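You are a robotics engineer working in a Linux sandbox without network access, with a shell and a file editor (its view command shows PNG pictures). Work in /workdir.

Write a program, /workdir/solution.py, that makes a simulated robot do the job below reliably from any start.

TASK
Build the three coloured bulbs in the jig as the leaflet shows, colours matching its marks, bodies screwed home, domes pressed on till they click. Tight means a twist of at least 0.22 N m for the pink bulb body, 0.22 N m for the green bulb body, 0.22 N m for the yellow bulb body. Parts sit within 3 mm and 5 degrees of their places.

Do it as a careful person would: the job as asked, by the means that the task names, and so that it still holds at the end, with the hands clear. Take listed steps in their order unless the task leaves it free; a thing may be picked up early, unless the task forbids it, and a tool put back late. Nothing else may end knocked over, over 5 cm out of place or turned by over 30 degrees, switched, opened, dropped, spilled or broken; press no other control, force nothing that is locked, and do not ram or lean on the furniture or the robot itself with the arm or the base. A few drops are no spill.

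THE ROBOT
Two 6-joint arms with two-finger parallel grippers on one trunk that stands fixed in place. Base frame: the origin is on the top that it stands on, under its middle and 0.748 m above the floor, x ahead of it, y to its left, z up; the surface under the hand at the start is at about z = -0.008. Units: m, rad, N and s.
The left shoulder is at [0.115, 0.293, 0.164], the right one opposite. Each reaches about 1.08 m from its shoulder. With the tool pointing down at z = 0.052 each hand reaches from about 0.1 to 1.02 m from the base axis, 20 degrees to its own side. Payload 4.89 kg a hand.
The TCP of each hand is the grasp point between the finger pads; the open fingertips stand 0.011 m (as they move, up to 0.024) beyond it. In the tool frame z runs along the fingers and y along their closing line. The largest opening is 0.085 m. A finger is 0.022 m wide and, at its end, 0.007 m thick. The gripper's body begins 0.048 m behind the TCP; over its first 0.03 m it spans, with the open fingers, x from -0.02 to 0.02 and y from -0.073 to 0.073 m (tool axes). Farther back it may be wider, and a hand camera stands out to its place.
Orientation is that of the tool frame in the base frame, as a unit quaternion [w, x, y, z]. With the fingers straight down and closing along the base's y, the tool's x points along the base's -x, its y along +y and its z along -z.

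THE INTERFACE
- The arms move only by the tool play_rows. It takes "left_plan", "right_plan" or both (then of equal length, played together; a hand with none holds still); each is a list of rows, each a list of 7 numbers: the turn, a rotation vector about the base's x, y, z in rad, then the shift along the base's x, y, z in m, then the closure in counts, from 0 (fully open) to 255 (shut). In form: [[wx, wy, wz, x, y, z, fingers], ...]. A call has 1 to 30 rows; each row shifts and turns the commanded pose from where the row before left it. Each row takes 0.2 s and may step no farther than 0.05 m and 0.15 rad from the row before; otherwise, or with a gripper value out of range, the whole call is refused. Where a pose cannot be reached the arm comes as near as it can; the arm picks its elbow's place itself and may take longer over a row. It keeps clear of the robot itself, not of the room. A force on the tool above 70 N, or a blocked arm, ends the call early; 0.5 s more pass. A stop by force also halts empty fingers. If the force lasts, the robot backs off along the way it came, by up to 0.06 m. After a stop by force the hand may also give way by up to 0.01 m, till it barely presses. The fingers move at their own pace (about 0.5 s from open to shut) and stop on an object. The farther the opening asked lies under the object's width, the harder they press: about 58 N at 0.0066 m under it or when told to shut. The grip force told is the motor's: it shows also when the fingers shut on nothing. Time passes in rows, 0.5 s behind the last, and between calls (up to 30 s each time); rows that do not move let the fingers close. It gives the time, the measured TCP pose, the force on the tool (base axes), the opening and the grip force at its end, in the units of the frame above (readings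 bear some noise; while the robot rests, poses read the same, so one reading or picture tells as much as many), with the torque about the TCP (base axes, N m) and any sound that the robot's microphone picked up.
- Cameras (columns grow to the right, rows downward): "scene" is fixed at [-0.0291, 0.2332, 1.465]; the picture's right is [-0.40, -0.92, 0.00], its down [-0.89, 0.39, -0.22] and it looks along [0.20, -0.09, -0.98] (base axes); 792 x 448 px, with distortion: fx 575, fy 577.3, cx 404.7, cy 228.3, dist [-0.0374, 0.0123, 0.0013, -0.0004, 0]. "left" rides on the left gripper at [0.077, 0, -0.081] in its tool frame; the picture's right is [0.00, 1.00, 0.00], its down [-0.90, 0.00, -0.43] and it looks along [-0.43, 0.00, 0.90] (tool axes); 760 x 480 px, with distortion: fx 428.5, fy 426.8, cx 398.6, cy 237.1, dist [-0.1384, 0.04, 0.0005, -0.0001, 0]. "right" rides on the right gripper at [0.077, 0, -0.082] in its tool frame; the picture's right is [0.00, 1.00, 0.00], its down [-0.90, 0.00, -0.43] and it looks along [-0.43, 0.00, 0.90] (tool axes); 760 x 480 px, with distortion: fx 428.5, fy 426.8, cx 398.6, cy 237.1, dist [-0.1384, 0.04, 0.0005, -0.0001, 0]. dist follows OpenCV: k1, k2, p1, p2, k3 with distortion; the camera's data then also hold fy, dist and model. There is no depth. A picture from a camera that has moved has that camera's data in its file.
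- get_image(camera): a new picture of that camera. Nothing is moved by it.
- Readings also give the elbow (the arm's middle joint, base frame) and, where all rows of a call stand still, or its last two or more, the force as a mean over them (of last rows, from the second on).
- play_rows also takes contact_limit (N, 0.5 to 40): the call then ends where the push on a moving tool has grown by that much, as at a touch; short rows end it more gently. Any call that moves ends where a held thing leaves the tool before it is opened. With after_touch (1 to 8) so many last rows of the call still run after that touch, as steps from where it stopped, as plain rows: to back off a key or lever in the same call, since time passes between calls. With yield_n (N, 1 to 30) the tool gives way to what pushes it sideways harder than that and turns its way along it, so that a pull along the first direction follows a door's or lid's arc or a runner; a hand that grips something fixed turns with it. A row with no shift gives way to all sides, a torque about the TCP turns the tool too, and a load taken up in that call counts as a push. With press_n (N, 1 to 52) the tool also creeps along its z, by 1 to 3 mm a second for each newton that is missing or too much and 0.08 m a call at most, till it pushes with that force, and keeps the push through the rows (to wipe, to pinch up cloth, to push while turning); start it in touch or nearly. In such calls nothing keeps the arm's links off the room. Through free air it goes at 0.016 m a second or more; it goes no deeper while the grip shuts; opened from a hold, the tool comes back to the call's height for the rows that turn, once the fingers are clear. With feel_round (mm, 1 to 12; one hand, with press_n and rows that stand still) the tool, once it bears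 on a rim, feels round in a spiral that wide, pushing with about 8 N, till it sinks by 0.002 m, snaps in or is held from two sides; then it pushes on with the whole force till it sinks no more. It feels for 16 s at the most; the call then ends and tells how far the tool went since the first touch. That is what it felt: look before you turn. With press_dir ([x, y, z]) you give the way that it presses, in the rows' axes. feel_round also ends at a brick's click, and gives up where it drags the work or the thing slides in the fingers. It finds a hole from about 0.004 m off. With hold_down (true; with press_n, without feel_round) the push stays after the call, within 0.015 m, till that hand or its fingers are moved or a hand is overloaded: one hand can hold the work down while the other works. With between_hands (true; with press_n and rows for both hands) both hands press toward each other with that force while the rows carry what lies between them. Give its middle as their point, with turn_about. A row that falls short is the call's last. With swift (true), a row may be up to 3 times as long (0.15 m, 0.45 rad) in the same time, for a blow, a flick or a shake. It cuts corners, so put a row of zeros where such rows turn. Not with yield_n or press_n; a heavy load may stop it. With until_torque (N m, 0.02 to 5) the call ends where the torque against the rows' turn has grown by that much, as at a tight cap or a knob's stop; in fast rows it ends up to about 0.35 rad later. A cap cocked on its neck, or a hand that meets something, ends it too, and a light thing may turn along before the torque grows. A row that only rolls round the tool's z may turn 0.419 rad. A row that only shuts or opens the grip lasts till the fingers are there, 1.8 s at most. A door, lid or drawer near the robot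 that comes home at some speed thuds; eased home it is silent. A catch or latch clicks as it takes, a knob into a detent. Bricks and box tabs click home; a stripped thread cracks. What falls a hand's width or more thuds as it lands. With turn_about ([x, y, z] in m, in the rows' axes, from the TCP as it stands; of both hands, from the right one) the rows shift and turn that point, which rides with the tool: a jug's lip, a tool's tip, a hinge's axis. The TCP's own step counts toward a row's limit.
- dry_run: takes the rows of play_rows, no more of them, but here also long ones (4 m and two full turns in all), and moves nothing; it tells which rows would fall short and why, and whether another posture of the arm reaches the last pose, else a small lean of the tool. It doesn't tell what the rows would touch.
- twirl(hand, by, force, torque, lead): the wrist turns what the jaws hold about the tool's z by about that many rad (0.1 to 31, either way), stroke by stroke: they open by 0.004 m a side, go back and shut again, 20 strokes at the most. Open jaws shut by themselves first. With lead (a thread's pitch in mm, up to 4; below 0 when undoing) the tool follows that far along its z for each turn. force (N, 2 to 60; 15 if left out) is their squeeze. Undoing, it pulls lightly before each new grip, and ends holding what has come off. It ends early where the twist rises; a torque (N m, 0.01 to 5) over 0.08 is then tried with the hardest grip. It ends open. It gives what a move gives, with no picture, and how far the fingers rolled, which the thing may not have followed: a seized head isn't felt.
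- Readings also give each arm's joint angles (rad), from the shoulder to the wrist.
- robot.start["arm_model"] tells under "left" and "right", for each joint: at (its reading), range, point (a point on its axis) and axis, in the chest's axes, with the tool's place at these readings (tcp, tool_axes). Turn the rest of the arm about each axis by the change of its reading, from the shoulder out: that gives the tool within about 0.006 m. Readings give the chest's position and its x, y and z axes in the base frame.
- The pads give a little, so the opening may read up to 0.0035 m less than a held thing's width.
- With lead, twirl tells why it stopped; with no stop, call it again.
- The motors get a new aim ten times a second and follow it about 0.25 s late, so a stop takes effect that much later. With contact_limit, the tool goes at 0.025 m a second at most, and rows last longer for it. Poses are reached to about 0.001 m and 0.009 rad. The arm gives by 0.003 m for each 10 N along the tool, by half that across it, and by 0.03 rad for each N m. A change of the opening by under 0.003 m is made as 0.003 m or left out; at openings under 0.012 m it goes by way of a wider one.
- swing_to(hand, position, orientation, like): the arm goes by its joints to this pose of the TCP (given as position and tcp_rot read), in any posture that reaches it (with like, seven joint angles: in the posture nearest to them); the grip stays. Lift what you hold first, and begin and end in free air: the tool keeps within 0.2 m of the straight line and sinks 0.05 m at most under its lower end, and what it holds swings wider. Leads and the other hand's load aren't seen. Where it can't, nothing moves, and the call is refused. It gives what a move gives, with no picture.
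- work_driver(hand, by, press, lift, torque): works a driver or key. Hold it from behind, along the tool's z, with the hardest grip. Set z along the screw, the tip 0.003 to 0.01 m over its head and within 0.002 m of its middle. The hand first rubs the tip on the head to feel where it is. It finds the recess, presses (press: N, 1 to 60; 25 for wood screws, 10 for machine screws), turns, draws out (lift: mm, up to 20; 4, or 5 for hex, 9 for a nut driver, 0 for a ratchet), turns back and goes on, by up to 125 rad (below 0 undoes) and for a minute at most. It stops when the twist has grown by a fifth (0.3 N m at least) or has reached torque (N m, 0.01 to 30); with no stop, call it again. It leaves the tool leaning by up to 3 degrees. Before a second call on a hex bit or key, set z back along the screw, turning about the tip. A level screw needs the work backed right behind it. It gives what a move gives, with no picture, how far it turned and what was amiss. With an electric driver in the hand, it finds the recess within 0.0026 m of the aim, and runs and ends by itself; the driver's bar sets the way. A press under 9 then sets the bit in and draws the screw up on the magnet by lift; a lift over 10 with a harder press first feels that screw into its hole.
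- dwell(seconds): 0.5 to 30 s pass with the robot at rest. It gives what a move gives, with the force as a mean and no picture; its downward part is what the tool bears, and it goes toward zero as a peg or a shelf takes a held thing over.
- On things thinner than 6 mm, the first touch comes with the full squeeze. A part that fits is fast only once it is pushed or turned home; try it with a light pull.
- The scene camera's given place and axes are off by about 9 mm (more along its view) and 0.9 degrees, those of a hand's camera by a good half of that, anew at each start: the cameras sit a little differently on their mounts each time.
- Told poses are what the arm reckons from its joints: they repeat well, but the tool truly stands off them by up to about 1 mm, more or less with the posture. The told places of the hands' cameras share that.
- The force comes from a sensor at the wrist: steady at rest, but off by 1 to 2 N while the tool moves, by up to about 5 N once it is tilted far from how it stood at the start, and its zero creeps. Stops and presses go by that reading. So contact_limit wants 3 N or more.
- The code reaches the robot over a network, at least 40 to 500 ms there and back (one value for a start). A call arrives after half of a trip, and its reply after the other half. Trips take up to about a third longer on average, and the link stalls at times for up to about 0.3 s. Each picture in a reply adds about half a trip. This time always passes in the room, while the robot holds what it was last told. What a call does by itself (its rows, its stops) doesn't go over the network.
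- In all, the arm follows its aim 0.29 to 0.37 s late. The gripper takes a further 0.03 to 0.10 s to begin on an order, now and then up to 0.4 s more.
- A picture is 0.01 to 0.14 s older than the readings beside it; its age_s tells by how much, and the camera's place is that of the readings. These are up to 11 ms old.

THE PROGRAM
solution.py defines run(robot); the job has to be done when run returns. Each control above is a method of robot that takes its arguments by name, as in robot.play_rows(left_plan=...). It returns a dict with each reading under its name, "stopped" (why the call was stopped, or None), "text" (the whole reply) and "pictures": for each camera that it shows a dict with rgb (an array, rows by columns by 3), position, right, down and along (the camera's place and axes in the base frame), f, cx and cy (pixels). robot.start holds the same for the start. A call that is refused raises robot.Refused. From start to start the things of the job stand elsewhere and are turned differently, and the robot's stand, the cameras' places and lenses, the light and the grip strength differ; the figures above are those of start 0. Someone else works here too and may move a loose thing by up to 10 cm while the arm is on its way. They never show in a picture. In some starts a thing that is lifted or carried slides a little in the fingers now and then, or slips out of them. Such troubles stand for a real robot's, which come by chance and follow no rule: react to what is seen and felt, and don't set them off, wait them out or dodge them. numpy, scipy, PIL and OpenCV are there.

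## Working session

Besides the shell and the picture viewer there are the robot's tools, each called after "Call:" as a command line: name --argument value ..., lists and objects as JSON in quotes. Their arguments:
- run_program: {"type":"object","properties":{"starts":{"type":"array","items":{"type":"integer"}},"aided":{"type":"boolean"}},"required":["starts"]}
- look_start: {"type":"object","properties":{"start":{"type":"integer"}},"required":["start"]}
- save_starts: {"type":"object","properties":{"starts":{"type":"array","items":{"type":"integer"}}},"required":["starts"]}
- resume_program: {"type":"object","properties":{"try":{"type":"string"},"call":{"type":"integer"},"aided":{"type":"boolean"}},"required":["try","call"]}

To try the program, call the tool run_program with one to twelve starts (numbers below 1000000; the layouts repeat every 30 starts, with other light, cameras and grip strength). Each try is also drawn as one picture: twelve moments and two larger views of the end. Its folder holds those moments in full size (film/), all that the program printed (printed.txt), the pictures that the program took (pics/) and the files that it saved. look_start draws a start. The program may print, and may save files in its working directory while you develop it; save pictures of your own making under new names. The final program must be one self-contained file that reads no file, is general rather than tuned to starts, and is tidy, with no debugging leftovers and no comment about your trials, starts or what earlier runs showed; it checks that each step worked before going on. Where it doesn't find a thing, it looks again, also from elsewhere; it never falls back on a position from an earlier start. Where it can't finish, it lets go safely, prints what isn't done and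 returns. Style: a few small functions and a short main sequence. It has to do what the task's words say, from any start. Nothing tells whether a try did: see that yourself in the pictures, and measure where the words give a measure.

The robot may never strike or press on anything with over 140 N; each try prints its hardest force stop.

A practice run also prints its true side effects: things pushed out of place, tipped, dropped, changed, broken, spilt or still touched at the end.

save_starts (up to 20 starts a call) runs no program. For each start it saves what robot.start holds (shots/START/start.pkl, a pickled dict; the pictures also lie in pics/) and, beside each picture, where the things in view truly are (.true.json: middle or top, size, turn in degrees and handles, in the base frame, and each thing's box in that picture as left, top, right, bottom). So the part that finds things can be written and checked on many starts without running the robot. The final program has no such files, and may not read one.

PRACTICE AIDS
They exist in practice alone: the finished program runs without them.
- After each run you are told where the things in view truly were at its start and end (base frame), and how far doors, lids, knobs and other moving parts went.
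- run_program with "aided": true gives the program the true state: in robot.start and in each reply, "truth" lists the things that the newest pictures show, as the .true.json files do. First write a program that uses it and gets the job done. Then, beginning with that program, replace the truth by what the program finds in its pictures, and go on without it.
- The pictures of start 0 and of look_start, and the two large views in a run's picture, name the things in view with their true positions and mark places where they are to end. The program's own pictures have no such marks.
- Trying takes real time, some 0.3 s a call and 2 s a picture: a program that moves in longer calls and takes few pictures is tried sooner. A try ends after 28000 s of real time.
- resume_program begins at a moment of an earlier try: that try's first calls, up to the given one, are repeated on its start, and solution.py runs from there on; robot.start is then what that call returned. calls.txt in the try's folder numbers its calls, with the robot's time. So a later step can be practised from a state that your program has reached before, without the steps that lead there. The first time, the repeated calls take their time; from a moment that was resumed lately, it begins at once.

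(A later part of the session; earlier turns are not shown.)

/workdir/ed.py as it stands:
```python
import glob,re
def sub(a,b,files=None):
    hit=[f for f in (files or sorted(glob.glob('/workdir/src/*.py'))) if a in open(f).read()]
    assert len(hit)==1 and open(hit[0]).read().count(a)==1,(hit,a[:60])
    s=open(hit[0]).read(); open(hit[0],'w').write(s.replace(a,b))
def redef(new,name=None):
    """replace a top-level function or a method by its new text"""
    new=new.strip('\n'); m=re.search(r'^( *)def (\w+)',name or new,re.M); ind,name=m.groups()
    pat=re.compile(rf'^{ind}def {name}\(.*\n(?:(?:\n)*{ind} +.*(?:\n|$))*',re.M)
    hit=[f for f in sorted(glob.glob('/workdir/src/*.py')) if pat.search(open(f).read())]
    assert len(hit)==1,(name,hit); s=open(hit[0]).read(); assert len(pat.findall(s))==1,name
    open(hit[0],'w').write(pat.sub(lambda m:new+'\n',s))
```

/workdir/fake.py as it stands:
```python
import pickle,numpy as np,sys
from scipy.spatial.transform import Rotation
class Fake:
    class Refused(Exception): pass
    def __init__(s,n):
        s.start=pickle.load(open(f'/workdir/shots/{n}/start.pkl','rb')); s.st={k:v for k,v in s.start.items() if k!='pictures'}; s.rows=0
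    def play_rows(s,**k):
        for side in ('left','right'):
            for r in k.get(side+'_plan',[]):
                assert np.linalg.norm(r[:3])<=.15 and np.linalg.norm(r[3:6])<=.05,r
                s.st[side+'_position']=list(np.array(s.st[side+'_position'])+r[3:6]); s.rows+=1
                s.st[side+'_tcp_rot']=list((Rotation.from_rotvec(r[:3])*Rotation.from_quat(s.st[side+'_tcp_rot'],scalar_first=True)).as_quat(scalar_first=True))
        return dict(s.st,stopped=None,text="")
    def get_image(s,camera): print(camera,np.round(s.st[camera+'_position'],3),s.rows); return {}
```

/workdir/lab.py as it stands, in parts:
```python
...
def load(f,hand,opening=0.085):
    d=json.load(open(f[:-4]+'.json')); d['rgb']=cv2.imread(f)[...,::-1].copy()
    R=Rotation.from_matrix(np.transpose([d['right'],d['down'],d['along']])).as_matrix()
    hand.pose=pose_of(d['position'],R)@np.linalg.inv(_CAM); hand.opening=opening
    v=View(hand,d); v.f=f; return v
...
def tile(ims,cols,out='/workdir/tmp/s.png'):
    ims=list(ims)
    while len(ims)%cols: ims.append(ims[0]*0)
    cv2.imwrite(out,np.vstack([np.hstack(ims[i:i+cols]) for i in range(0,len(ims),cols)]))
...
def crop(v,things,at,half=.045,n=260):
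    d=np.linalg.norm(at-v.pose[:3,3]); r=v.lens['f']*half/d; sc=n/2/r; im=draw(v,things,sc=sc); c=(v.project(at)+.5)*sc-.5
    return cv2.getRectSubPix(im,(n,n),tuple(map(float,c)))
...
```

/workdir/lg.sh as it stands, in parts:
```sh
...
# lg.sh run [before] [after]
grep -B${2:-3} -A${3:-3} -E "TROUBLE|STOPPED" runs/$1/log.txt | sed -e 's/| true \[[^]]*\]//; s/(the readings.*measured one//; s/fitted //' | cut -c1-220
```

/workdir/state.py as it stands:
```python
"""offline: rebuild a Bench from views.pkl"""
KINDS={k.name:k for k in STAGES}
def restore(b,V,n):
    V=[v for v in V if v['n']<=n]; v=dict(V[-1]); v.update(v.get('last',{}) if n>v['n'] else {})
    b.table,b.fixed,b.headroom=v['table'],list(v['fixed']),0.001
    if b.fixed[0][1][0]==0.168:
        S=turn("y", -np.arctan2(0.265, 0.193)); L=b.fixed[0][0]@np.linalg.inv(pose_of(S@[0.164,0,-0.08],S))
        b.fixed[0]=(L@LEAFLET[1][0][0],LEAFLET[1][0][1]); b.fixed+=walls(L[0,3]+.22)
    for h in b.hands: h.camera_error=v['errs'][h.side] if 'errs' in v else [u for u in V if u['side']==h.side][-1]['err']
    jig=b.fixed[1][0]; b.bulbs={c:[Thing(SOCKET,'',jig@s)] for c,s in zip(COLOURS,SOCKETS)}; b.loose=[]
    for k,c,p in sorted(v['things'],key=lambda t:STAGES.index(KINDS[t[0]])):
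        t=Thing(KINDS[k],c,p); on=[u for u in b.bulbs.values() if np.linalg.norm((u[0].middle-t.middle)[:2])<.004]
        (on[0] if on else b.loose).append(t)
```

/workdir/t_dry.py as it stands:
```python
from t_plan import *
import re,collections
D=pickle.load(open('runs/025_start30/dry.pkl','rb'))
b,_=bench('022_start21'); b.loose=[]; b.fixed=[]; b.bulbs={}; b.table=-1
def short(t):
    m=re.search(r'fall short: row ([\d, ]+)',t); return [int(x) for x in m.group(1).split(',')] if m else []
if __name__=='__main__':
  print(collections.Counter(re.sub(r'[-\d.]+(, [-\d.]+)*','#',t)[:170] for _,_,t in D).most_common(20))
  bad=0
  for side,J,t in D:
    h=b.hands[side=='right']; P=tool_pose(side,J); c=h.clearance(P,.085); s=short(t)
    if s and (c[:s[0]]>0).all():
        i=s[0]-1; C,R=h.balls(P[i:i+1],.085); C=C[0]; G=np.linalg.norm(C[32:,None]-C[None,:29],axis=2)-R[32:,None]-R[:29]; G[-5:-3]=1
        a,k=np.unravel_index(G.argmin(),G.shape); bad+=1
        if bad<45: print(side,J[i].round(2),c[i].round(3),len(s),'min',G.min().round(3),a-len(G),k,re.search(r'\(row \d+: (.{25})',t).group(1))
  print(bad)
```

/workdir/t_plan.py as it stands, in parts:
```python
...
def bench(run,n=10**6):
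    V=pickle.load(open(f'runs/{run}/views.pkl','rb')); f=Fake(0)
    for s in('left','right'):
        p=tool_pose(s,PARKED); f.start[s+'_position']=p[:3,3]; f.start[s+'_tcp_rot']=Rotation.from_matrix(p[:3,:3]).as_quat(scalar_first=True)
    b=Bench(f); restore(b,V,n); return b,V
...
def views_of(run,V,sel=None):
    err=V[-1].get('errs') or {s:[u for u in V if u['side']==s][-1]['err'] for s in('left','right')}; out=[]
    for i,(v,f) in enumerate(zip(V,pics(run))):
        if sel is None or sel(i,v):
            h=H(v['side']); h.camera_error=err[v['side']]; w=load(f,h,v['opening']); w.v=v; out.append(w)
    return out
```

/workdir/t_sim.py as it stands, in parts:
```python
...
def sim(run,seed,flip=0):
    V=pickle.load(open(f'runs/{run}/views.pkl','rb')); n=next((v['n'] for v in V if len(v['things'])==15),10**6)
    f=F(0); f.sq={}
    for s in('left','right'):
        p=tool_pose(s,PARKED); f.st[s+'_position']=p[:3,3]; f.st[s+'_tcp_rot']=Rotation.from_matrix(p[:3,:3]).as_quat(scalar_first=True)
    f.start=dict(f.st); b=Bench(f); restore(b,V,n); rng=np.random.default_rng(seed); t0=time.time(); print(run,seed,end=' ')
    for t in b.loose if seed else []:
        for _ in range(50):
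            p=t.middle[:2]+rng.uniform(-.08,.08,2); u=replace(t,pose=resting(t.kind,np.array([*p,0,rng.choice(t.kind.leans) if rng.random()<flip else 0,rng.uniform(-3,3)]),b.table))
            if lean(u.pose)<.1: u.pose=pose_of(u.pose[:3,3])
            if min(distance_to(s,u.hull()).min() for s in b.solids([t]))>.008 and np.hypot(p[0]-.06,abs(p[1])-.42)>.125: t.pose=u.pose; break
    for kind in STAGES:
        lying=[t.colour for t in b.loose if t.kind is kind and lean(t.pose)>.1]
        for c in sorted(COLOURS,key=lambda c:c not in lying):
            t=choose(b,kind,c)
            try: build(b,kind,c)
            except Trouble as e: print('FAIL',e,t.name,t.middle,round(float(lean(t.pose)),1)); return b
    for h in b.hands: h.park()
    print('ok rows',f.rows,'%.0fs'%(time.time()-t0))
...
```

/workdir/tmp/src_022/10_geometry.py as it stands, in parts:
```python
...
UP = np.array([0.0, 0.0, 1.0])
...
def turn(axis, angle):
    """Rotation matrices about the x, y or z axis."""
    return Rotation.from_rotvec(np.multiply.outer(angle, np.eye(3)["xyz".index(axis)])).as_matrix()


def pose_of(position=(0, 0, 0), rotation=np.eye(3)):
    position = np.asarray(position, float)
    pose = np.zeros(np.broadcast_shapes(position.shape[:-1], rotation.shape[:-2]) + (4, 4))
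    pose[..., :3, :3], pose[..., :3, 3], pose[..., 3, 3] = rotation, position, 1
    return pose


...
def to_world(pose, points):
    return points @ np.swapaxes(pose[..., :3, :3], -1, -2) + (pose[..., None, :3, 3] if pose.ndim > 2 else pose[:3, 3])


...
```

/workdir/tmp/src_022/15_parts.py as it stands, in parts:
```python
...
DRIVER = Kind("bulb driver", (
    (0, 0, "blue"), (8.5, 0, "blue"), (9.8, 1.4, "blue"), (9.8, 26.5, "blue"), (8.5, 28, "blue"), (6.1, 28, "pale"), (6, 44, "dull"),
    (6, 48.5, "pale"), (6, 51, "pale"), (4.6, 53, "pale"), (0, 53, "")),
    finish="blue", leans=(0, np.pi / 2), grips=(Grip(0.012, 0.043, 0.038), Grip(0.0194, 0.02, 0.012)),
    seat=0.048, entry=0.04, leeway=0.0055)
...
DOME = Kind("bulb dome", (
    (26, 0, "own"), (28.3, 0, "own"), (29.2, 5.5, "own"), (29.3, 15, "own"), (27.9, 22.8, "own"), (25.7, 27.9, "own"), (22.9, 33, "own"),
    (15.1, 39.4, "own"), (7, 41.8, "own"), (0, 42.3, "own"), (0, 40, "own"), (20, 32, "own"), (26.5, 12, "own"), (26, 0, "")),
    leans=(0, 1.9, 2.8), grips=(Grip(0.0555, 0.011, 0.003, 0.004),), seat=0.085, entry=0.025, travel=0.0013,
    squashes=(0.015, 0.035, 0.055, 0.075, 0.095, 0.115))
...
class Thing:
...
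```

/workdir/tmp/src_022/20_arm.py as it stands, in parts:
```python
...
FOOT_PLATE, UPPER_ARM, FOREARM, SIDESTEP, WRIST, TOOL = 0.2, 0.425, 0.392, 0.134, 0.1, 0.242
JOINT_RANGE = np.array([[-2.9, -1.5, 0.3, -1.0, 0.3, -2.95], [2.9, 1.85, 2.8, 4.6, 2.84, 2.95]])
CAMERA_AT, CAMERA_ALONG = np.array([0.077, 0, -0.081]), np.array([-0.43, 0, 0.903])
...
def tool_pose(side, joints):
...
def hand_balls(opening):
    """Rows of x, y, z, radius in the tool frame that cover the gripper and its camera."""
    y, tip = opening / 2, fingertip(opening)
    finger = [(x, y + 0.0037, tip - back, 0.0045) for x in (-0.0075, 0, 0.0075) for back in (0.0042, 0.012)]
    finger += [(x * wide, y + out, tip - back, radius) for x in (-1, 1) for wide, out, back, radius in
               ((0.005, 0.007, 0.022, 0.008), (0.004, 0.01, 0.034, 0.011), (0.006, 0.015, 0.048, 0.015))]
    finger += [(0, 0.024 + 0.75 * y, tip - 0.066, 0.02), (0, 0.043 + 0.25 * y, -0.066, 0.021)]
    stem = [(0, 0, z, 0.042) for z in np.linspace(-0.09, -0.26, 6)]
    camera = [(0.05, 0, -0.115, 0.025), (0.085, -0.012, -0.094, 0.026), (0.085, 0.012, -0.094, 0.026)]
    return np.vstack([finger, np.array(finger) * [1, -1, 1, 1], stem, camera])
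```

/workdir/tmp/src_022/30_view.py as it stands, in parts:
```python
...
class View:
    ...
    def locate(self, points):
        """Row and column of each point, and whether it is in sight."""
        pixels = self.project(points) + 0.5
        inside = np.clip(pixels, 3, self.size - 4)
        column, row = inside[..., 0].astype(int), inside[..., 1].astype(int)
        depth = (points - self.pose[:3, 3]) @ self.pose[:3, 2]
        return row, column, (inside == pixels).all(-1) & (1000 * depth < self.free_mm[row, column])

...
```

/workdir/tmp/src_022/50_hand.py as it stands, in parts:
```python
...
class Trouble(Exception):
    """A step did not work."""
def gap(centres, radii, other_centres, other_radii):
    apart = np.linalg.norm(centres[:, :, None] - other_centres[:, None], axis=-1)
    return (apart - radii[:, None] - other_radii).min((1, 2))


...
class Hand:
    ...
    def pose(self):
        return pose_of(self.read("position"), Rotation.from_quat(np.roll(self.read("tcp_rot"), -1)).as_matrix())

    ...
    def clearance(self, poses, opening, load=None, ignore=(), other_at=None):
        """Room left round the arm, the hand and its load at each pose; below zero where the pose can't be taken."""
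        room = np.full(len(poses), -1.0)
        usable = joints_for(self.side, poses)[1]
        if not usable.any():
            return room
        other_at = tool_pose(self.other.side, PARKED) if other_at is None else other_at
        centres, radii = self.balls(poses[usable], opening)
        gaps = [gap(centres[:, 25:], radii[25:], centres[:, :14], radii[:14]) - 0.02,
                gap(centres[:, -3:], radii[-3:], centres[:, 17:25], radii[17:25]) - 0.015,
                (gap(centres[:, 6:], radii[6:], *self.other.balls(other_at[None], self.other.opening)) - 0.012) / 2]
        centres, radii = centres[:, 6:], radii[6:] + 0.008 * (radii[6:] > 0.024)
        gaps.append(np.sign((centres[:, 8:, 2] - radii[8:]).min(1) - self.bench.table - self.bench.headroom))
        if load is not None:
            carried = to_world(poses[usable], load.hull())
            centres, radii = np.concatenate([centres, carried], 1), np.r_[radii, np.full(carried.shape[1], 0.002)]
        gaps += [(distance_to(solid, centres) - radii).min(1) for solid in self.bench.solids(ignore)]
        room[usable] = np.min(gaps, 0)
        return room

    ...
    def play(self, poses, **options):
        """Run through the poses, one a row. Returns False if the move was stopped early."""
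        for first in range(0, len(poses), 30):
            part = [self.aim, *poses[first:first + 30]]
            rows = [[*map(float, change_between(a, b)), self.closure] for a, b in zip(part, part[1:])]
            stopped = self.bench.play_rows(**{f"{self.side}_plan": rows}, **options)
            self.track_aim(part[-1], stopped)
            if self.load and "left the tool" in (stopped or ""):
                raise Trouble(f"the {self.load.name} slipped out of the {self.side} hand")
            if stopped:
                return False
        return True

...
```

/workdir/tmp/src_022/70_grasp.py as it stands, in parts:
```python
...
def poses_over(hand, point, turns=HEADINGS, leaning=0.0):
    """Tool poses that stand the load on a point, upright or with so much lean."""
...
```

```bash
cd /workdir && cat > tmp/x.py <<'EOF'
from ed import *
sub('np.linspace(-0.09, -0.26, 6)','np.linspace(-0.26, -0.09, 6)')
sub('''                gap(centres[:, -3:], radii[-3:], centres[:, 17:25], radii[17:25]) - 0.015,
''','''                *(gap(centres[:, part], radii[part], centres[:, 17:27], radii[17:27]) - 0.028 for part in (np.s_[32:-9], np.s_[-5:])),
''')
sub('[[-2.9, -1.5, 0.3, -1.0, 0.3, -2.95], [2.9, 1.85, 2.8, 4.6, 2.84, 2.95]]','[[-2.9, -1.5, 0.3, -1.0, 0.4, -2.95], [2.9, 1.85, 2.8, 4.6, 2.7, 2.95]]')
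redef('''
    def play_rows(self, plan, **options):
        """Run the rows if the arm can follow them all. Returns why they were stopped, if they were."""
        try:
            if "fall short" in self.robot.dry_run(**plan)["text"]:
                raise Trouble("the arm can't follow a move")
            self.reading = self.robot.play_rows(**plan, **options)
        except self.robot.Refused as refusal:
            raise Trouble(f"a move was refused: {refusal}") from refusal
        self.replies.append(self.reading["text"])
        self.knocks += "passed its limit" in (self.reading["stopped"] or "") and "contact_limit" not in options
        return self.reading["stopped"]
''')
sub('self.bench.play_rows(**{f"{self.side}_plan": rows}, **options)','self.bench.play_rows({f"{self.side}_plan": rows}, **options)')
sub('    def get_image','    def dry_run(s,**k): return dict(text="")\n    def get_image',['fake.py'])
EOF
python - < tmp/x.py; cat > tmp/x.py <<'EOF'
from t_dry import *
M=[]
for side,J,t in D:
    h=b.hands[side=='right']; P=tool_pose(side,J); s=short(t)
    if s:
        i=s[0]-1
        M.append((max(h.clearance(P[i:i+1],o)[0] for o in (.085,)),max(h.clearance(P[i-1:i],o)[0] for o in (.085,)),side,J[i].round(2).tolist()))
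for m in sorted(M,key=lambda m:-m[0])[:12]: print(np.round(m[:2],3),m[2:])
print(b.hands[0].clearance(tool_pose('left',[[0.72,0.64,2.12,3.06,2.66,-1.9]]),.0685),b.hands[0].clearance(tool_pose('left',[[0.72,0.64,2.12,3.06,2.66,-1.9]]),.085))
print([b.hands[0].clearance(tool_pose('left',[[0,0.3,1.7,2,1.57,r]]),.085).round(3)[0] for r in np.arange(-2.9,3,.5)])
EOF
python - < tmp/x.py
```

```text
[ 0.009 -0.015] ('right', [0.43, -0.04, 2.19, -0.53, 1.44, 2.34])
[ 0.001 -0.007] ('left', [0.55, 0.31, 2.17, -0.48, 1.37, 1.6])
[0.001 0.004] ('left', [0.17, -0.14, 1.59, 2.98, 2.59, 1.35])
[-0.001  0.003] ('left', [0.32, 0.05, 1.35, 1.88, 2.61, 1.42])
[-0.002  0.005] ('left', [0.17, 0.43, 1.83, 2.2, 2.56, 1.07])
[-0.002  0.005] ('left', [0.54, -0.07, 1.74, 2.23, 2.56, 1.06])
[-0.003  0.003] ('left', [0.58, 0.44, 1.19, 2.34, 2.56, -2.4])
[-0.003  0.004] ('right', [0.07, 0.01, 1.2, 1.65, 2.59, -1.92])
[-0.003  0.003] ('left', [0.44, 0.42, 2.28, 2.65, 2.56, -2.31])
[-0.003  0.004] ('left', [0.34, 0.28, 1.93, 2.16, 2.59, -1.95])
[-0.004  0.027] ('right', [0.38, 0.17, 2.36, 1.27, 1.66, -1.79])
[-0.004  0.022] ('left', [0.25, 0.09, 2.18, 0.64, 1.49, -0.43])
[-0.0096] [-0.0112]
[np.float64(0.068), np.float64(0.068), np.float64(0.068), np.float64(0.065), np.float64(0.058), np.float64(0.06), np.float64(0.068), np.float64(0.068), np.float64(0.068), np.float64(0.068), np.float64(0.068), np.float64(0.068)]
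```

```bash
cd /workdir && awk '/DROP bulb driver/{f=1} f' runs/023_start57/log.txt | head -42 | sed -e 's/| true \[[^]]*\]//; s/fitted //' | cut -c1-170
```

```text
  789.1 c359 DROP bulb driver 1.3 [0.14  0.09  0.154]
  789.1 c360 HEARD heard: thud 1
  827.2 c373 find_parts  bulb driver [0.139 0.087 0.008] 90 sc 0.91
  827.2 c373 plan_grasp ==== bulb driver [0.139 0.087 0.008] right tilt 27 open 0.041
  835.2 c376 confirm bulb driver sc 0.87 d [-0.3, 0.0, -0.2] lean 90.2  tilt 90 err [0.5, -1.1, -0.1]
  838.9 c378 feel False off [-0.3, 0.4, 0.2] F [0.1 0.3 0.6]
  838.9 c379 confirm bulb driver sc 0.87 d [0.0, 0.1, -0.1] lean 90.2  tilt 90 err [0.5, -1.0, -0.2]
  841.8 c381 close_on 0.0196 84.4
  843.8 c382 feel False off [-0.5, -0.3, 0.6] F [ 0.1  0.5 -1.4]
  843.8 c383 check_load bulb driver sc 0.77 0.79 0.79 lean 90.2 0.0196 84.7  tilt 90 err [0.1, -1.2, 0.3]
  850.8 c385 check_load bulb driver sc 0.77 0.79 0.79 lean 69.0 0.0196 84.3  tilt 69 err [0.4, -0.1, -0.1]
  855.3 c387 feel False off [0.5, 0.4, -0.2] F [-0.5  0.6 -0.4]
  857.5 c388 feel True off [0.1, -0.6, 2.8] F [0.4 1.1 0. ]
  883.9 c399 find_parts  bulb driver [0.16  0.072 0.008] 90 sc 0.94
  883.9 c399 plan_grasp ==== bulb driver [0.16  0.072 0.008] left tilt 36 open 0.041
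  909.7 c405 confirm bulb driver sc 0.89 d [-0.6, 0.8, 0.7] lean 89.1  tilt 90 err [0.0, 0.5, 0.6]
  913.3 c407 feel False off [-0.4, -0.2, -0.3] F [-0.9  1.  -1. ]
  913.3 c408 confirm bulb driver sc 0.87 d [0.3, -0.1, 0.2] lean 88.7  tilt 90 err [0.4, 0.4, 0.7]
  916.0 c410 close_on 0.0196 84.8
  918.0 c411 feel False off [0.3, -0.2, 0.6] F [-0.8  1.2 -1.7]
  918.0 c412 check_load bulb driver sc 0.75 0.78 0.78 lean 88.6 0.0196 84.6  tilt 90 err [0.7, -0.1, 0.3]
  924.2 c414 check_load bulb driver sc 0.76 0.75 0.76 lean 68.7 0.0196 84.8  tilt 70 err [0.2, -0.1, 0.2]
  928.8 c416 feel False off [0.2, 0.1, -0.6] F [-0.3  0.6  0.1]
  931.0 c417 feel True off [0.5, -0.5, 2.7] F [-0.2  0.2  0.3]
  958.8 c428 find_parts  bulb driver [0.158 0.04  0.009] 90 sc 0.93
  958.8 c428 plan_grasp ==== bulb driver [0.158 0.04  0.009] right tilt 27 open 0.041
  986.2 c434 confirm bulb driver sc 0.87 d [0.3, -0.6, -0.5] lean 90.2  tilt 90 err [0.0, -0.3, 0.2]
  990.1 c436 feel False off [0.4, -0.5, 0.0] F [ 0.2  0.4 -0.4]
  990.1 c437 confirm bulb driver sc 0.85 d [-0.1, -0.1, -0.4] lean 90.1  tilt 90 err [-0.1, -0.3, -0.2]
  992.8 c439 close_on 0.0196 84.9
  994.7 c440 feel False off [0.1, -0.3, -0.4] F [ 0.2  0.6 -1.5]
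  994.7 c441 check_load bulb driver sc 0.77 0.79 0.80 lean 90.1 0.0196 84.4  tilt 90 err [-0.1, -1.1, -0.6]
 1000.9 c443 check_load bulb driver sc 0.78 0.78 0.79 lean 68.6 0.0196 84.6  tilt 69 err [0.6, -0.3, 0.3]
 1005.6 c445 feel False off [-0.0, -0.6, 0.0] F [-0.4  0.  -0.3]
 1007.8 c446 feel True off [0.1, 0.1, 2.7] F [0.  0.2 0.4]
 1034.6 c457 find_parts  bulb driver [0.157 0.011 0.008] 90 sc 0.94
 1034.6 c457 plan_grasp ==== bulb driver [0.157 0.011 0.008] right tilt 27 open 0.041
 1041.0 c460 confirm bulb driver sc 0.88 d [-0.2, 0.3, 0.1] lean 90.2  tilt 90 err [0.3, -0.9, 0.1]
 1044.7 c462 feel False off [-0.1, -0.1, 0.3] F [ 0.5  0.3 -1. ]
 1044.7 c463 confirm bulb driver sc 0.85 d [0.1, -0.2, -0.2] lean 90.2  tilt 90 err [0.4, -1.1, -0.1]
 1047.5 c465 close_on 0.0196 84.5
 1049.5 c466 feel False off [-0.5, -0.2, 0.3] F [ 0.2  0.9 -1.5]
```

```bash
cd /workdir && sed -i 's/radii\[17:27\]) - 0.028/radii[17:27]) - 0.031/' src/50_hand.py && cat > t_state.py <<'EOF'
from t_plan import *
def at(run,n):
    b,V=bench(run,n); v=[u for u in V if u['n']<=n][-1]; h=b.hands[v['side']=='right']; p=v['pose']
    b.reading[h.side+'_position']=p[:3,3]; b.reading[h.side+'_tcp_rot']=Rotation.from_matrix(p[:3,:3]).as_quat(scalar_first=True); b.reading[h.side+'_opening']=v['opening']; h.aim=p
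    if v['load']: k,c,q=v['load']; h.load=Thing(KINDS[k],c,q.copy())
    return b,h,V
EOF
cat > tmp/x.py <<'EOF'
from t_state import *
for n in (383,412,441):
    b,h,V=at('023_start57',n)
    print(h.load.pose[:3].round(3).tolist())
    P=poses_over(h,np.array([.4,.3,b.table]))
    B=hand_balls(h.opening+.014); C=to_world(P[0],B[:,:3]); g=C[:,2]-B[:,3]-b.table
    print((g*1000).round(0))
EOF
python - < tmp/x.py; awk '/DROP bulb driver/{f=1} f' runs/023_start35/log.txt | head -52 | sed -e 's/| true \[[^]]*\]//; s/fitted //' | cut -c1-170 | grep -v 'feel False'
```

```text
[[0.453, -0.006, 0.891, -0.008], [-0.001, -1.0, -0.006, 0.0], [0.891, 0.002, -0.453, 0.026]]
[ -1.   3.   6.   9.  13.  16.   6.   9.  10.  15.  16.  20.  18.  28.  -1.   3.   6.  10.  13.  16.   6.  10.  10.  15.  17.  21.  19.  28.  95.  79.  64.  49.  33.
  18.  91. 111. 111.]
[[-0.591, 0.008, -0.807, 0.006], [0.004, 1.0, 0.007, -0.0], [0.807, 0.001, -0.591, 0.027]]
[ 11.  16.   5.  10.  -1.   4.  16.  20.  25.   8.  13.  16.  26.  39.  11.  15.   5.   9.  -1.   3.  16.  19.  25.   8.  13.  15.  26.  38. 132. 112.  92.  72.  52.
  32.  23. -19. -18.]
[[0.455, 0.001, 0.89, -0.009], [0.0, -1.0, 0.001, -0.0], [0.89, -0.0, -0.455, 0.026]]
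[  0.   4.   7.  10.  14.  17.   7.  10.  11.  16.  18.  22.  20.  29.   0.   4.   7.  10.  14.  17.   7.  10.  11.  16.  17.  22.  19.  29.  96.  81.  65.  50.  34.
  19.  92. 112. 112.]
  882.1 c341 DROP bulb driver 0.3 [0.41  0.21  0.094]
  909.4 c354 find_parts  bulb driver [0.57  0.163 0.004] 91 sc 0.89
  909.4 c354 plan_grasp ==== bulb driver [0.517 0.156 0.019] left tilt 0 open 0.034
  918.3 c357 confirm bulb driver sc 0.87 d [1.0, -0.1, 0.0] lean 0.0  tilt 0 err [-0.1, -0.4, 0.2]
  923.0 c360 confirm bulb driver sc 0.87 d [-0.0, 0.3, 0.0] lean 0.0  tilt 0 err [-0.2, -0.1, 0.2]
  926.6 c362 close_on 0.0122 60.8
  933.0 c365 check_load bulb driver sc 0.79 0.80 0.81 lean 0.2 0.0122 60.5  tilt 0 err [-0.0, -0.2, -0.3]
  933.0 c365 seat_of pink bulb body sc 0.85 d [0.1, -0.4, 0.0] lean 0.0  tilt 0 err [0.8, -0.1, -0.6]
  942.3 c368 feel True off [-0.2, -0.3, 7.5] F [0.3 0.6 1.7]
  946.3 c371 check_built bulb driver sc 0.85 d [-0.4, -0.6, 0.3] lean 0.1  tilt 0 err [0.2, -0.3, 0.5]
  946.3 c371 plan_grasp ==== bulb driver [0.57  0.163 0.004] left tilt 37 open 0.034
  954.7 c374 confirm bulb driver sc 0.86 d [0.5, 0.1, -0.4] lean 90.4  tilt 90 err [-0.1, -1.0, 0.1]
  959.6 c377 confirm bulb driver sc 0.81 d [-0.0, -0.0, -0.3] lean 90.3  tilt 90 err [-0.1, -1.0, -0.2]
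  963.2 c379 TROUBLE in close_on : the left fingers did not close on the part [] [([0.584, 0.175, 0.022], 0.0182, 60.4)]
  982.0 c388 find_parts  bulb driver 
  999.4 c394 notice_on_bulbs bulb driver sc 0.13 d [3.6, 3.2, -0.8] lean 1.5  tilt 0 err [3.3, -96.1, -0.6]
  999.4 c394 notice_on_bulbs bulb driver sc 0.11 d [-0.1, -0.9, 4.2] lean 2.4  tilt 0 err [-0.5, -100.2, 8.4]
  999.4 c394 notice_on_bulbs bulb driver sc 0.13 d [-1.0, -0.6, -1.3] lean 1.0  tilt 0 err [-1.3, -99.9, 10.9]
  999.4 c394 notice_on_bulbs bulb driver sc 0.13 d [-1.1, -1.9, -0.3] lean 1.7  tilt 0 err [-2.7, -201.2, -0.1]
  999.4 c394 notice_on_bulbs bulb driver sc 0.13 d [-1.8, -1.0, -0.4] lean 1.9  tilt 0 err [-3.4, -200.3, 3.8]
  999.4 c394 notice_on_bulbs bulb driver sc 0.20 d [0.3, -1.7, -0.9] lean 5.7  tilt 0 err [-1.3, -201.0, 11.3]
 1097.4 c426 find_parts  bulb driver [0.571 0.163 0.003] 90 sc 0.93
 1097.4 c426 plan_grasp ==== bulb driver [0.571 0.163 0.003] left tilt 36 open 0.034
 1111.3 c430 confirm bulb driver sc 0.86 d [-0.2, -0.4, -0.3] lean 90.4  tilt 90 err [-0.6, -1.0, -0.2]
 1115.9 c433 confirm bulb driver sc 0.82 d [0.3, 0.0, 0.1] lean 90.3  tilt 90 err [-0.3, -1.0, -0.1]
 1119.7 c435 TROUBLE in close_on : the left fingers did not close on the part [] [([0.583, 0.175, 0.021], 0.0192, 60.5)]
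 1138.5 c444 find_parts  bulb driver [0.556 0.142 0.004] 91 sc 0.50
 1138.5 c444 plan_grasp ==== bulb driver [0.556 0.142 0.004] left tilt 46 open 0.034
 1152.1 c448 confirm bulb driver sc 0.40 d [0.3, -0.5, -0.2] lean 90.9  tilt 90 err [-17.5, -18.3, 0.3]
 1152.1 c448 TROUBLE in take_hold : the bulb driver is not where it was [] [([0.528, 0.116, 0.039], 0.0346, 0.0)]
 1171.6 c457 find_parts  bulb driver [0.575 0.159 0.003] 90 sc 0.92
 1171.6 c457 plan_grasp ==== bulb driver [0.575 0.159 0.003] left tilt 36 open 0.024
 1184.1 c461 confirm bulb driver sc 0.85 d [-0.5, -0.8, -0.2] lean 90.4  tilt 90 err [-0.0, -1.5, -0.2]
 1188.7 c464 confirm bulb driver sc 0.85 d [0.4, 0.4, 0.1] lean 90.3  tilt 90 err [0.4, -1.1, -0.1]
 1192.3 c466 TROUBLE in close_on : the left fingers did not close on the part [] [([0.586, 0.17, 0.022], 0.0182, 60.4)]
 1211.0 c475 find_parts  bulb driver [0.575 0.159 0.004] 90 sc 0.94
 1211.0 c475 plan_grasp ==== bulb driver [0.575 0.159 0.004] left tilt 36 open 0.034
 1223.4 c479 confirm bulb driver sc 0.84 d [0.3, -0.5, -0.5] lean 90.3  tilt 90 err [0.1, -0.8, 0.1]
 1228.0 c482 confirm bulb driver sc 0.82 d [-0.2, 0.4, -0.1] lean 90.3  tilt 90 err [-0.1, -0.3, -0.0]
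 1231.9 c484 close_on 0.0122 60.4
 1234.2 c486 check_load bulb driver sc 0.70 0.72 0.72 lean 90.1 0.0122 60.5  tilt 90 err [0.8, -0.4, 0.5]
 1247.6 c489 check_load bulb driver sc 0.67 0.70 0.71 lean 0.3 0.0122 59.9  tilt 0 err [0.3, -1.1, -0.5]
```

```bash
cd /workdir && F() { sed -e 's/| true \[[^]]*\]//; s/fitted //; s/(the readings.*measured one//; s/bulb //g' | cut -c1-150 | grep -v -E 'feel False|notice_on'; }; awk '/DROP bulb driver/{f=1} f' runs/023_start52/log.txt | F | grep -B4 -A1 TROUBLE | grep -v TROUBLE | head -30; echo; awk '/DROP pink bulb dome/{f=1} f' runs/023_start33/log.txt | F | head -75
```

```text
  793.8 c361 DROP driver 0.3 [0.32  0.15  0.105]
  823.3 c375 find_parts  driver [0.298 0.069 0.007] 90 sc 0.93
  823.3 c375 plan_grasp ==== driver [0.298 0.069 0.007] left tilt 36 open 0.041
  835.5 c379 confirm driver sc 0.00 d [0.0, 0.0, 0.0] lean 90.3  tilt 90 err [47.0, 68.4, -0.5]
  852.5 c388 find_parts  driver [0.251 0.002 0.008] 90 sc 0.91
--
  900.5 c406 feel True off [0.5, 0.1, 2.5] F [ 0.7 -1.6 -0.3]
  916.0 c414 find_parts  driver [0.258 0.062 0.006] 91 sc 0.53
  916.0 c414 plan_grasp ==== driver [0.258 0.062 0.006] left tilt 37 open 0.041
  941.5 c420 confirm driver sc 0.44 d [-1.8, -2.2, 0.3] lean 90.5  tilt 90 err [20.3, 12.3, -1.2]
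  958.4 c429 find_parts  driver [0.257 0.062 0.008] 88 sc 0.49
  958.4 c429 plan_grasp ==== driver [0.257 0.062 0.008] left tilt 34 open 0.041
  970.8 c432 confirm driver sc 0.42 d [-0.6, -1.2, -0.2] lean 88.4  tilt 90 err [20.8, 12.5, -0.4]
  987.6 c441 find_parts  driver [0.257 0.062 0.008] 87 sc 0.50
  987.6 c441 plan_grasp ==== driver [0.257 0.062 0.008] left tilt 33 open 0.041
 1001.8 c444 confirm driver sc 0.45 d [-0.3, -1.0, -0.4] lean 87.8  tilt 90 err [21.0, 12.9, -0.1]
 1018.6 c453 find_parts  driver [0.236 0.048 0.008] 90 sc 0.93
--
 1360.5 c597 feel True off [0.3, -0.3, 3.6] F [ 0.  -1.3  0.6]
 1374.8 c605 find_parts  driver [0.165 0.064 0.009] 85 sc 0.49
 1374.8 c605 plan_grasp ==== driver [0.165 0.064 0.009] left tilt 31 open 0.041
 1383.9 c608 confirm driver sc 0.42 d [-1.2, -1.3, -0.2] lean 85.1  tilt 90 err [20.8, 11.8, 1.4]
 1400.6 c617 find_parts  driver [0.143 0.051 0.007] 90 sc 0.91
--
 1574.7 c705 feel True off [0.3, -0.0, 2.7] F [-0.4 -1.8  0.5]
 1589.1 c713 find_parts  driver [0.169 0.06  0.008] 87 sc 0.49
 1589.1 c713 plan_grasp ==== driver [0.169 0.06  0.008] left tilt 33 open 0.041
 1601.6 c716 confirm driver sc 0.42 d [-1.0, -1.2, -0.2] lean 88.0  tilt 90 err [21.1, 12.1, -0.2]
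 1618.2 c725 find_parts  driver [0.169 0.06  0.009] 86 sc 0.49
 1618.2 c725 plan_grasp ==== driver [0.169 0.06  0.009] left tilt 32 open 0.041

 2455.5 c999 DROP pink dome 0.3 [ 0.41  -0.3    0.105]
 2483.9 c1011 find_parts pink dome [ 0.261 -0.505  0.024] 108 sc 0.88
 2483.9 c1011 plan_grasp ==== pink dome [ 0.261 -0.505  0.024] right tilt 11 open 0.077
 2490.0 c1014 confirm pink dome sc 0.33 d [-0.2, -2.1, -0.3] lean 108.1  tilt 180 err [2.2, 6.9, 6.1]
 2490.0 c1014 TROUBLE in take_hold : the pink dome is not where it was [] [([0.262, -0.525, 0.083], 0.0779, 0.1)]
 2522.0 c1025 find_parts pink dome [ 0.259 -0.514  0.038] 0 sc 0.93
 2522.0 c1025 plan_grasp ==== pink dome [ 0.259 -0.514  0.038] right tilt 9 open 0.077
 2526.8 c1028 confirm pink dome sc 0.64 d [-0.5, -0.3, -0.0] lean 0.0  tilt 180 err [-0.1, 0.1, 20.2]
 2532.3 c1031 confirm pink dome sc 0.55 d [0.1, 0.2, -0.0] lean 0.0  tilt 180 err [-0.0, 0.3, 20.2]
 2535.8 c1033 close_on 0.0544 12.1
 2538.6 c1035 check_load pink dome sc 0.39 0.47 0.51 lean 7.8 0.0544 12.5  tilt 179 err [2.9, -1.6, 22.3]
 2553.5 c1038 check_load pink dome sc 0.47 0.49 0.63 lean 20.7 0.0541 9.6  tilt 174 err [0.2, -0.8, 11.4]
 2559.5 c1040 feel True off [0.1, 0.1, 4.6] F [-0.4 -1.9 -0.4]
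 2562.1 c1041 TROUBLE in set_down : something lies under the pink dome [] [([0.401, -0.384, 0.067], 0.0541, 10.0)]
 2562.1 c1042 check_load pink dome sc 0.62 0.63 0.65 lean 0.3 0.0541 10.0  tilt 154 err [-3.2, 1.1, 11.0]
 2565.5 c1044 check_load pink dome sc 0.58 0.49 0.64 lean 11.7 0.0541 9.5  tilt 154 err [-1.5, 0.5, 10.9]
 2570.7 c1046 feel True off [0.1, 0.0, 4.7] F [-0.7 -2.4 -1.1]
 2573.3 c1047 TROUBLE in set_down : something lies under the pink dome [] [([0.402, -0.38, 0.064], 0.0541, 10.0)]
 2573.3 c1048 check_load pink dome sc 0.59 0.60 0.63 lean 3.4 0.0541 10.0  tilt 141 err [-2.7, 2.3, 10.3]
 2577.0 c1050 check_load pink dome sc 0.62 0.63 0.63 lean 0.2 0.0541 9.8  tilt 138 err [-2.8, 2.9, 10.3]
 2581.9 c1052 feel True off [0.5, -0.2, 4.8] F [-0.2 -2.6  0. ]
 2584.5 c1053 TROUBLE in set_down : something lies under the pink dome [] [([0.431, -0.259, 0.063], 0.0541, 9.8)]
 2584.5 c1054 check_load pink dome sc 0.62 0.61 0.64 lean 0.4 0.0541 9.8  tilt 138 err [-2.4, 2.9, 9.8]
 2588.3 c1056 check_load pink dome sc 0.60 0.60 0.62 lean 0.1 0.0541 9.7  tilt 139 err [-2.5, 2.9, 10.4]
 2593.8 c1058 feel True off [0.1, -0.1, 4.7] F [ 0.1 -3.1 -1.1]
 2596.4 c1059 TROUBLE in set_down : something lies under the pink dome [] [([0.401, -0.38, 0.063], 0.0541, 9.7)]
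 2599.1 c1060 feel True off [0.4, -0.3, 38.5] F [-0.3 -2.2 -1.2]
 2633.7 c1074 find_parts pink dome [ 0.421 -0.405  0.038] 0 sc 0.82
 2633.7 c1074 plan_grasp ==== pink dome [ 0.421 -0.405  0.038] right tilt 0 open 0.077
 2642.6 c1077 confirm pink dome sc 0.68 d [0.5, -0.1, 0.0] lean 0.0  tilt 180 err [-0.1, -0.4, 20.0]
 2648.1 c1080 confirm pink dome sc 0.57 d [-0.3, 0.0, -0.0] lean 0.0  tilt 180 err [-0.4, -0.4, 20.0]
 2652.3 c1082 close_on 0.0558 14.3
 2661.6 c1085 check_load pink dome sc 0.40 0.49 0.53 lean 16.8 0.0558 14.0  tilt 179 err [0.1, -0.2, 11.6]
 2661.6 c1085 seat_of pink body sc 0.79 d [0.1, -0.2, -0.0] lean 0.0  tilt 0 err [-0.2, -0.1, -0.5]
 2666.8 c1087 feel True off [0.4, 0.3, 23.7] F [ 0.2 -1.8 -1.9]
 2670.4 c1090 check_load pink dome sc 0.49 0.56 0.66 lean 22.1 0.0558 14.3  tilt 161 err [-4.0, -3.7, 17.1]
 2670.4 c1090 TROUBLE in insert : the pink dome has turned in the fingers [] [([0.297, 0.172, 0.148], 0.0558, 14.3)]
 2670.4 c1091 check_load pink dome sc 0.65 0.73 0.73 lean 22.2 0.0558 14.3  tilt 161 err [-4.1, -3.8, 17.1]
 2678.1 c1093 check_load pink dome sc 0.74 0.74 0.74 lean 0.3 0.0558 14.1  tilt 177 err [0.3, -0.1, 18.7]
 2682.8 c1095 feel True off [0.2, -0.1, 11.0] F [ 0.2 -0.6 -0.5]
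 2685.2 c1096 TROUBLE in set_down : something lies under the pink dome [] [([0.384, 0.274, 0.057], 0.0558, 13.9)]
 2685.2 c1097 check_load pink dome sc 0.75 0.81 0.81 lean 0.2 0.0558 13.9  tilt 177 err [0.2, 0.3, 18.0]
 2690.7 c1099 check_load pink dome sc 0.71 0.76 0.76 lean 0.2 0.0558 13.1  tilt 177 err [0.1, 0.3, 18.1]
 2695.4 c1101 feel True off [0.3, 0.4, 11.1] F [-0.5 -2.2 -0.4]
 2697.8 c1102 TROUBLE in set_down : something lies under the pink dome [] [([0.528, 0.095, 0.057], 0.0558, 13.9)]
 2697.8 c1103 check_load pink dome sc 0.70 0.75 0.75 lean 0.1 0.0558 13.9  tilt 177 err [0.6, 0.8, 18.8]
 2702.5 c1105 check_load pink dome sc 0.71 0.79 0.79 lean 8.8 0.0558 15.0  tilt 177 err [0.2, -0.3, 18.8]
 2707.1 c1107 feel True off [-0.1, -0.0, 11.5] F [-0.2 -2.8  0.1]
 2709.5 c1108 TROUBLE in set_down : something lies under the pink dome [] [([0.499, -0.174, 0.056], 0.0558, 14.0)]
 2711.8 c1109 feel True off [0.4, 0.2, 38.5] F [-0.4 -2.7 -1. ]
 2744.9 c1123 find_parts pink dome [ 0.501 -0.186  0.038] 0 sc 0.85
 2744.9 c1123 plan_grasp ==== pink dome [ 0.501 -0.186  0.038] right tilt 0 open 0.077
 2752.2 c1126 confirm pink dome sc 0.68 d [0.4, 0.2, 0.0] lean 0.0  tilt 180 err [-0.2, 0.2, 20.0]
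 2757.7 c1129 confirm pink dome sc 0.57 d [-0.0, -0.2, -0.0] lean 0.0  tilt 180 err [-0.3, -0.0, 20.0]
 2761.7 c1131 close_on 0.0547 13.6
 2769.6 c1134 check_load pink dome sc 0.38 0.49 0.55 lean 14.7 0.0547 13.3  tilt 180 err [-0.4, 0.8, 11.6]
 2769.6 c1134 seat_of pink body sc 0.80 d [0.0, -0.1, -0.0] lean 0.0  tilt 0 err [-0.3, -0.1, -0.5]
 2775.4 c1136 feel True off [0.6, 0.7, 23.6] F [ 0.1 -1.6 -1.6]
 2778.8 c1139 check_load pink dome sc 0.53 0.64 0.66 lean 21.0 0.0541 11.5  tilt 166 err [-1.2, -1.6, 8.6]
 2778.8 c1139 TROUBLE in insert : the pink dome has turned in the fingers [] [([0.294, 0.174, 0.148], 0.0541, 11.5)]
 2778.8 c1140 check_load pink dome sc 0.62 0.63 0.64 lean 21.1 0.0541 11.5  tilt 166 err [-1.2, -1.5, 8.5]
 2785.5 c1142 check_load pink dome sc 0.63 0.60 0.67 lean 0.1 0.0541 11.6  tilt 173 err [1.2, 1.1, 8.5]
 2792.1 c1145 feel True off [0.1, 0.0, 11.1] F [-0.1 -1.3 -0.2]
 2796.5 c1147 plan_grasp ==== pink dome [0.38  0.27  0.018] left tilt 0 open 0.077
 2825.0 c1153 confirm pink dome sc 0.45 d [5.4, -2.0, 0.0] lean 0.0  tilt 180 err [7.4, 1.0, -0.0]
 2830.5 c1156 confirm pink dome sc 0.20 d [2.8, 0.3, 0.0] lean 0.0  tilt 180 err [10.2, 1.4, -0.0]
 2830.5 c1156 TROUBLE in take_hold : the pink dome is not where it was [] [([0.386, 0.268, 0.02], 0.0772, 0.2)]
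 2856.4 c1167 find_parts pink dome [0.378 0.267 0.038] 0 sc 0.91
 2856.4 c1167 plan_grasp ==== pink dome [0.378 0.267 0.038] left tilt 0 open 0.077
 2868.5 c1170 confirm pink dome sc 0.65 d [-0.1, 0.0, -0.0] lean 0.0  tilt 180 err [-0.1, 0.2, 20.2]
 2874.0 c1173 confirm pink dome sc 0.62 d [0.2, -0.1, -0.0] lean 0.0  tilt 180 err [0.1, 0.1, 20.2]
 2877.3 c1175 close_on 0.0544 8.8
 2883.3 c1178 check_load pink dome sc 0.44 0.47 0.55 lean 17.1 0.0544 9.2  tilt 180 err [5.2, -2.2, 10.5]
 2883.3 c1178 seat_of pink body sc 0.81 d [0.5, -0.2, -0.0] lean 0.0  tilt 0 err [0.2, -0.2, -0.5]
 2889.5 c1180 feel True off [-0.0, -0.2, 22.3] F [-0.2 -0.1  0.1]
```

```bash
cd /workdir && cat > tmp/x.py <<'EOF'
from t_state import *
ims=[]
def show(run,ns,name,kind,col,guess):
    V=pickle.load(open(f'runs/{run}/views.pkl','rb'))
    for w in views_of(run,V,lambda i,v:v['n'] in ns):
        T=[t for t in w.v['truth'] if t['name']==name]
        if not T: continue
        t=min(T,key=lambda t:np.linalg.norm(np.subtract(t['centre'][:2],guess))); c=np.array(t['centre'])
        if not w.locate(c)[2]: continue
        th=[Thing(kind,col,pose_of(c,turn('y',np.pi))@pose_of(-UP*kind.height/2))] if kind is DOME and len(ims)%2 else []
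        ims.append(crop(w,th,c,.045,220))
    print(t)
show('023_start33',list(range(1015,1032))+[1035],'pink bulb dome',DOME,'pink',(.26,-.5)); ims=ims[:7]
show('023_start52',range(421,433),'bulb driver',DRIVER,'',(.24,.05))
tile(ims,6)
EOF
python - < tmp/x.py; grep -h -o -E "(dome|disc|sink|body) sc.*tilt [0-9]+" runs/023*/log.txt | grep -v XX > /dev/null; grep -h -E "fitted confirm" runs/023*/log.txt | sed -E 's/.*confirm (\w+ )?(\w+ \w+) sc.*tilt ([0-9]+).*/\2 \3/' | sort | uniq -c | tr '\n' ';'
```

```text
{'name': 'pink bulb dome', 'centre': [0.259, -0.514, 0.063], 'size': [0.057, 0.057, 0.042], 'yaw': 163.0, 'tilt': 179, 'foot_top_z': [0.041, 0.084]}
{'name': 'bulb driver', 'centre': [0.236, 0.048, 0.008], 'size': [0.02, 0.02, 0.053], 'yaw': 122.0, 'tilt': 90, 'foot_top_z': [-0.005, 0.02]}
      1  1426.5 c564 fitted confirm heat sink sc 0.12 d [-3.9, -2.1, -0.0] lean 0.0 ;      1  1503.2 c585 fitted confirm heat sink sc 0.85 d [-0.2, 0.6, -0.0] lean 0.0 ;      1  1508.3 c588 fitted confirm heat sink sc 0.87 d [-0.2, 0.3, -0.0] lean 0.0 ;      1  1558.4 c606 fitted confirm heat sink sc 0.86 d [0.8, -1.2, -0.0] lean 0.0 ;      1  1563.4 c609 fitted confirm heat sink sc 0.85 d [-0.0, -0.3, -0.0] lean 0.0 ;      1  1617.1 c628 fitted confirm heat sink sc 0.86 d [-0.5, 0.5, -0.0] lean 0.0 ;      1  1622.2 c631 fitted confirm heat sink sc 0.81 d [0.0, -0.2, -0.0] lean 0.0 ;      1  1674.9 c650 fitted confirm heat sink sc 0.79 d [-0.0, 0.5, -0.3] lean 179.8 ;      1  1680.0 c653 fitted confirm heat sink sc 0.83 d [0.1, 0.1, -0.2] lean 179.2 ;     42 bulb body 0;      2 bulb body 60;     13 bulb body 74;     15 bulb dome 0;      1 bulb dome 149;     38 bulb dome 180;      6 bulb dome 40;     22 bulb driver 0;    175 bulb driver 90;     16 heat sink 0;      2 heat sink 180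;      4 heat sink 90;     24 light disc 0;
```

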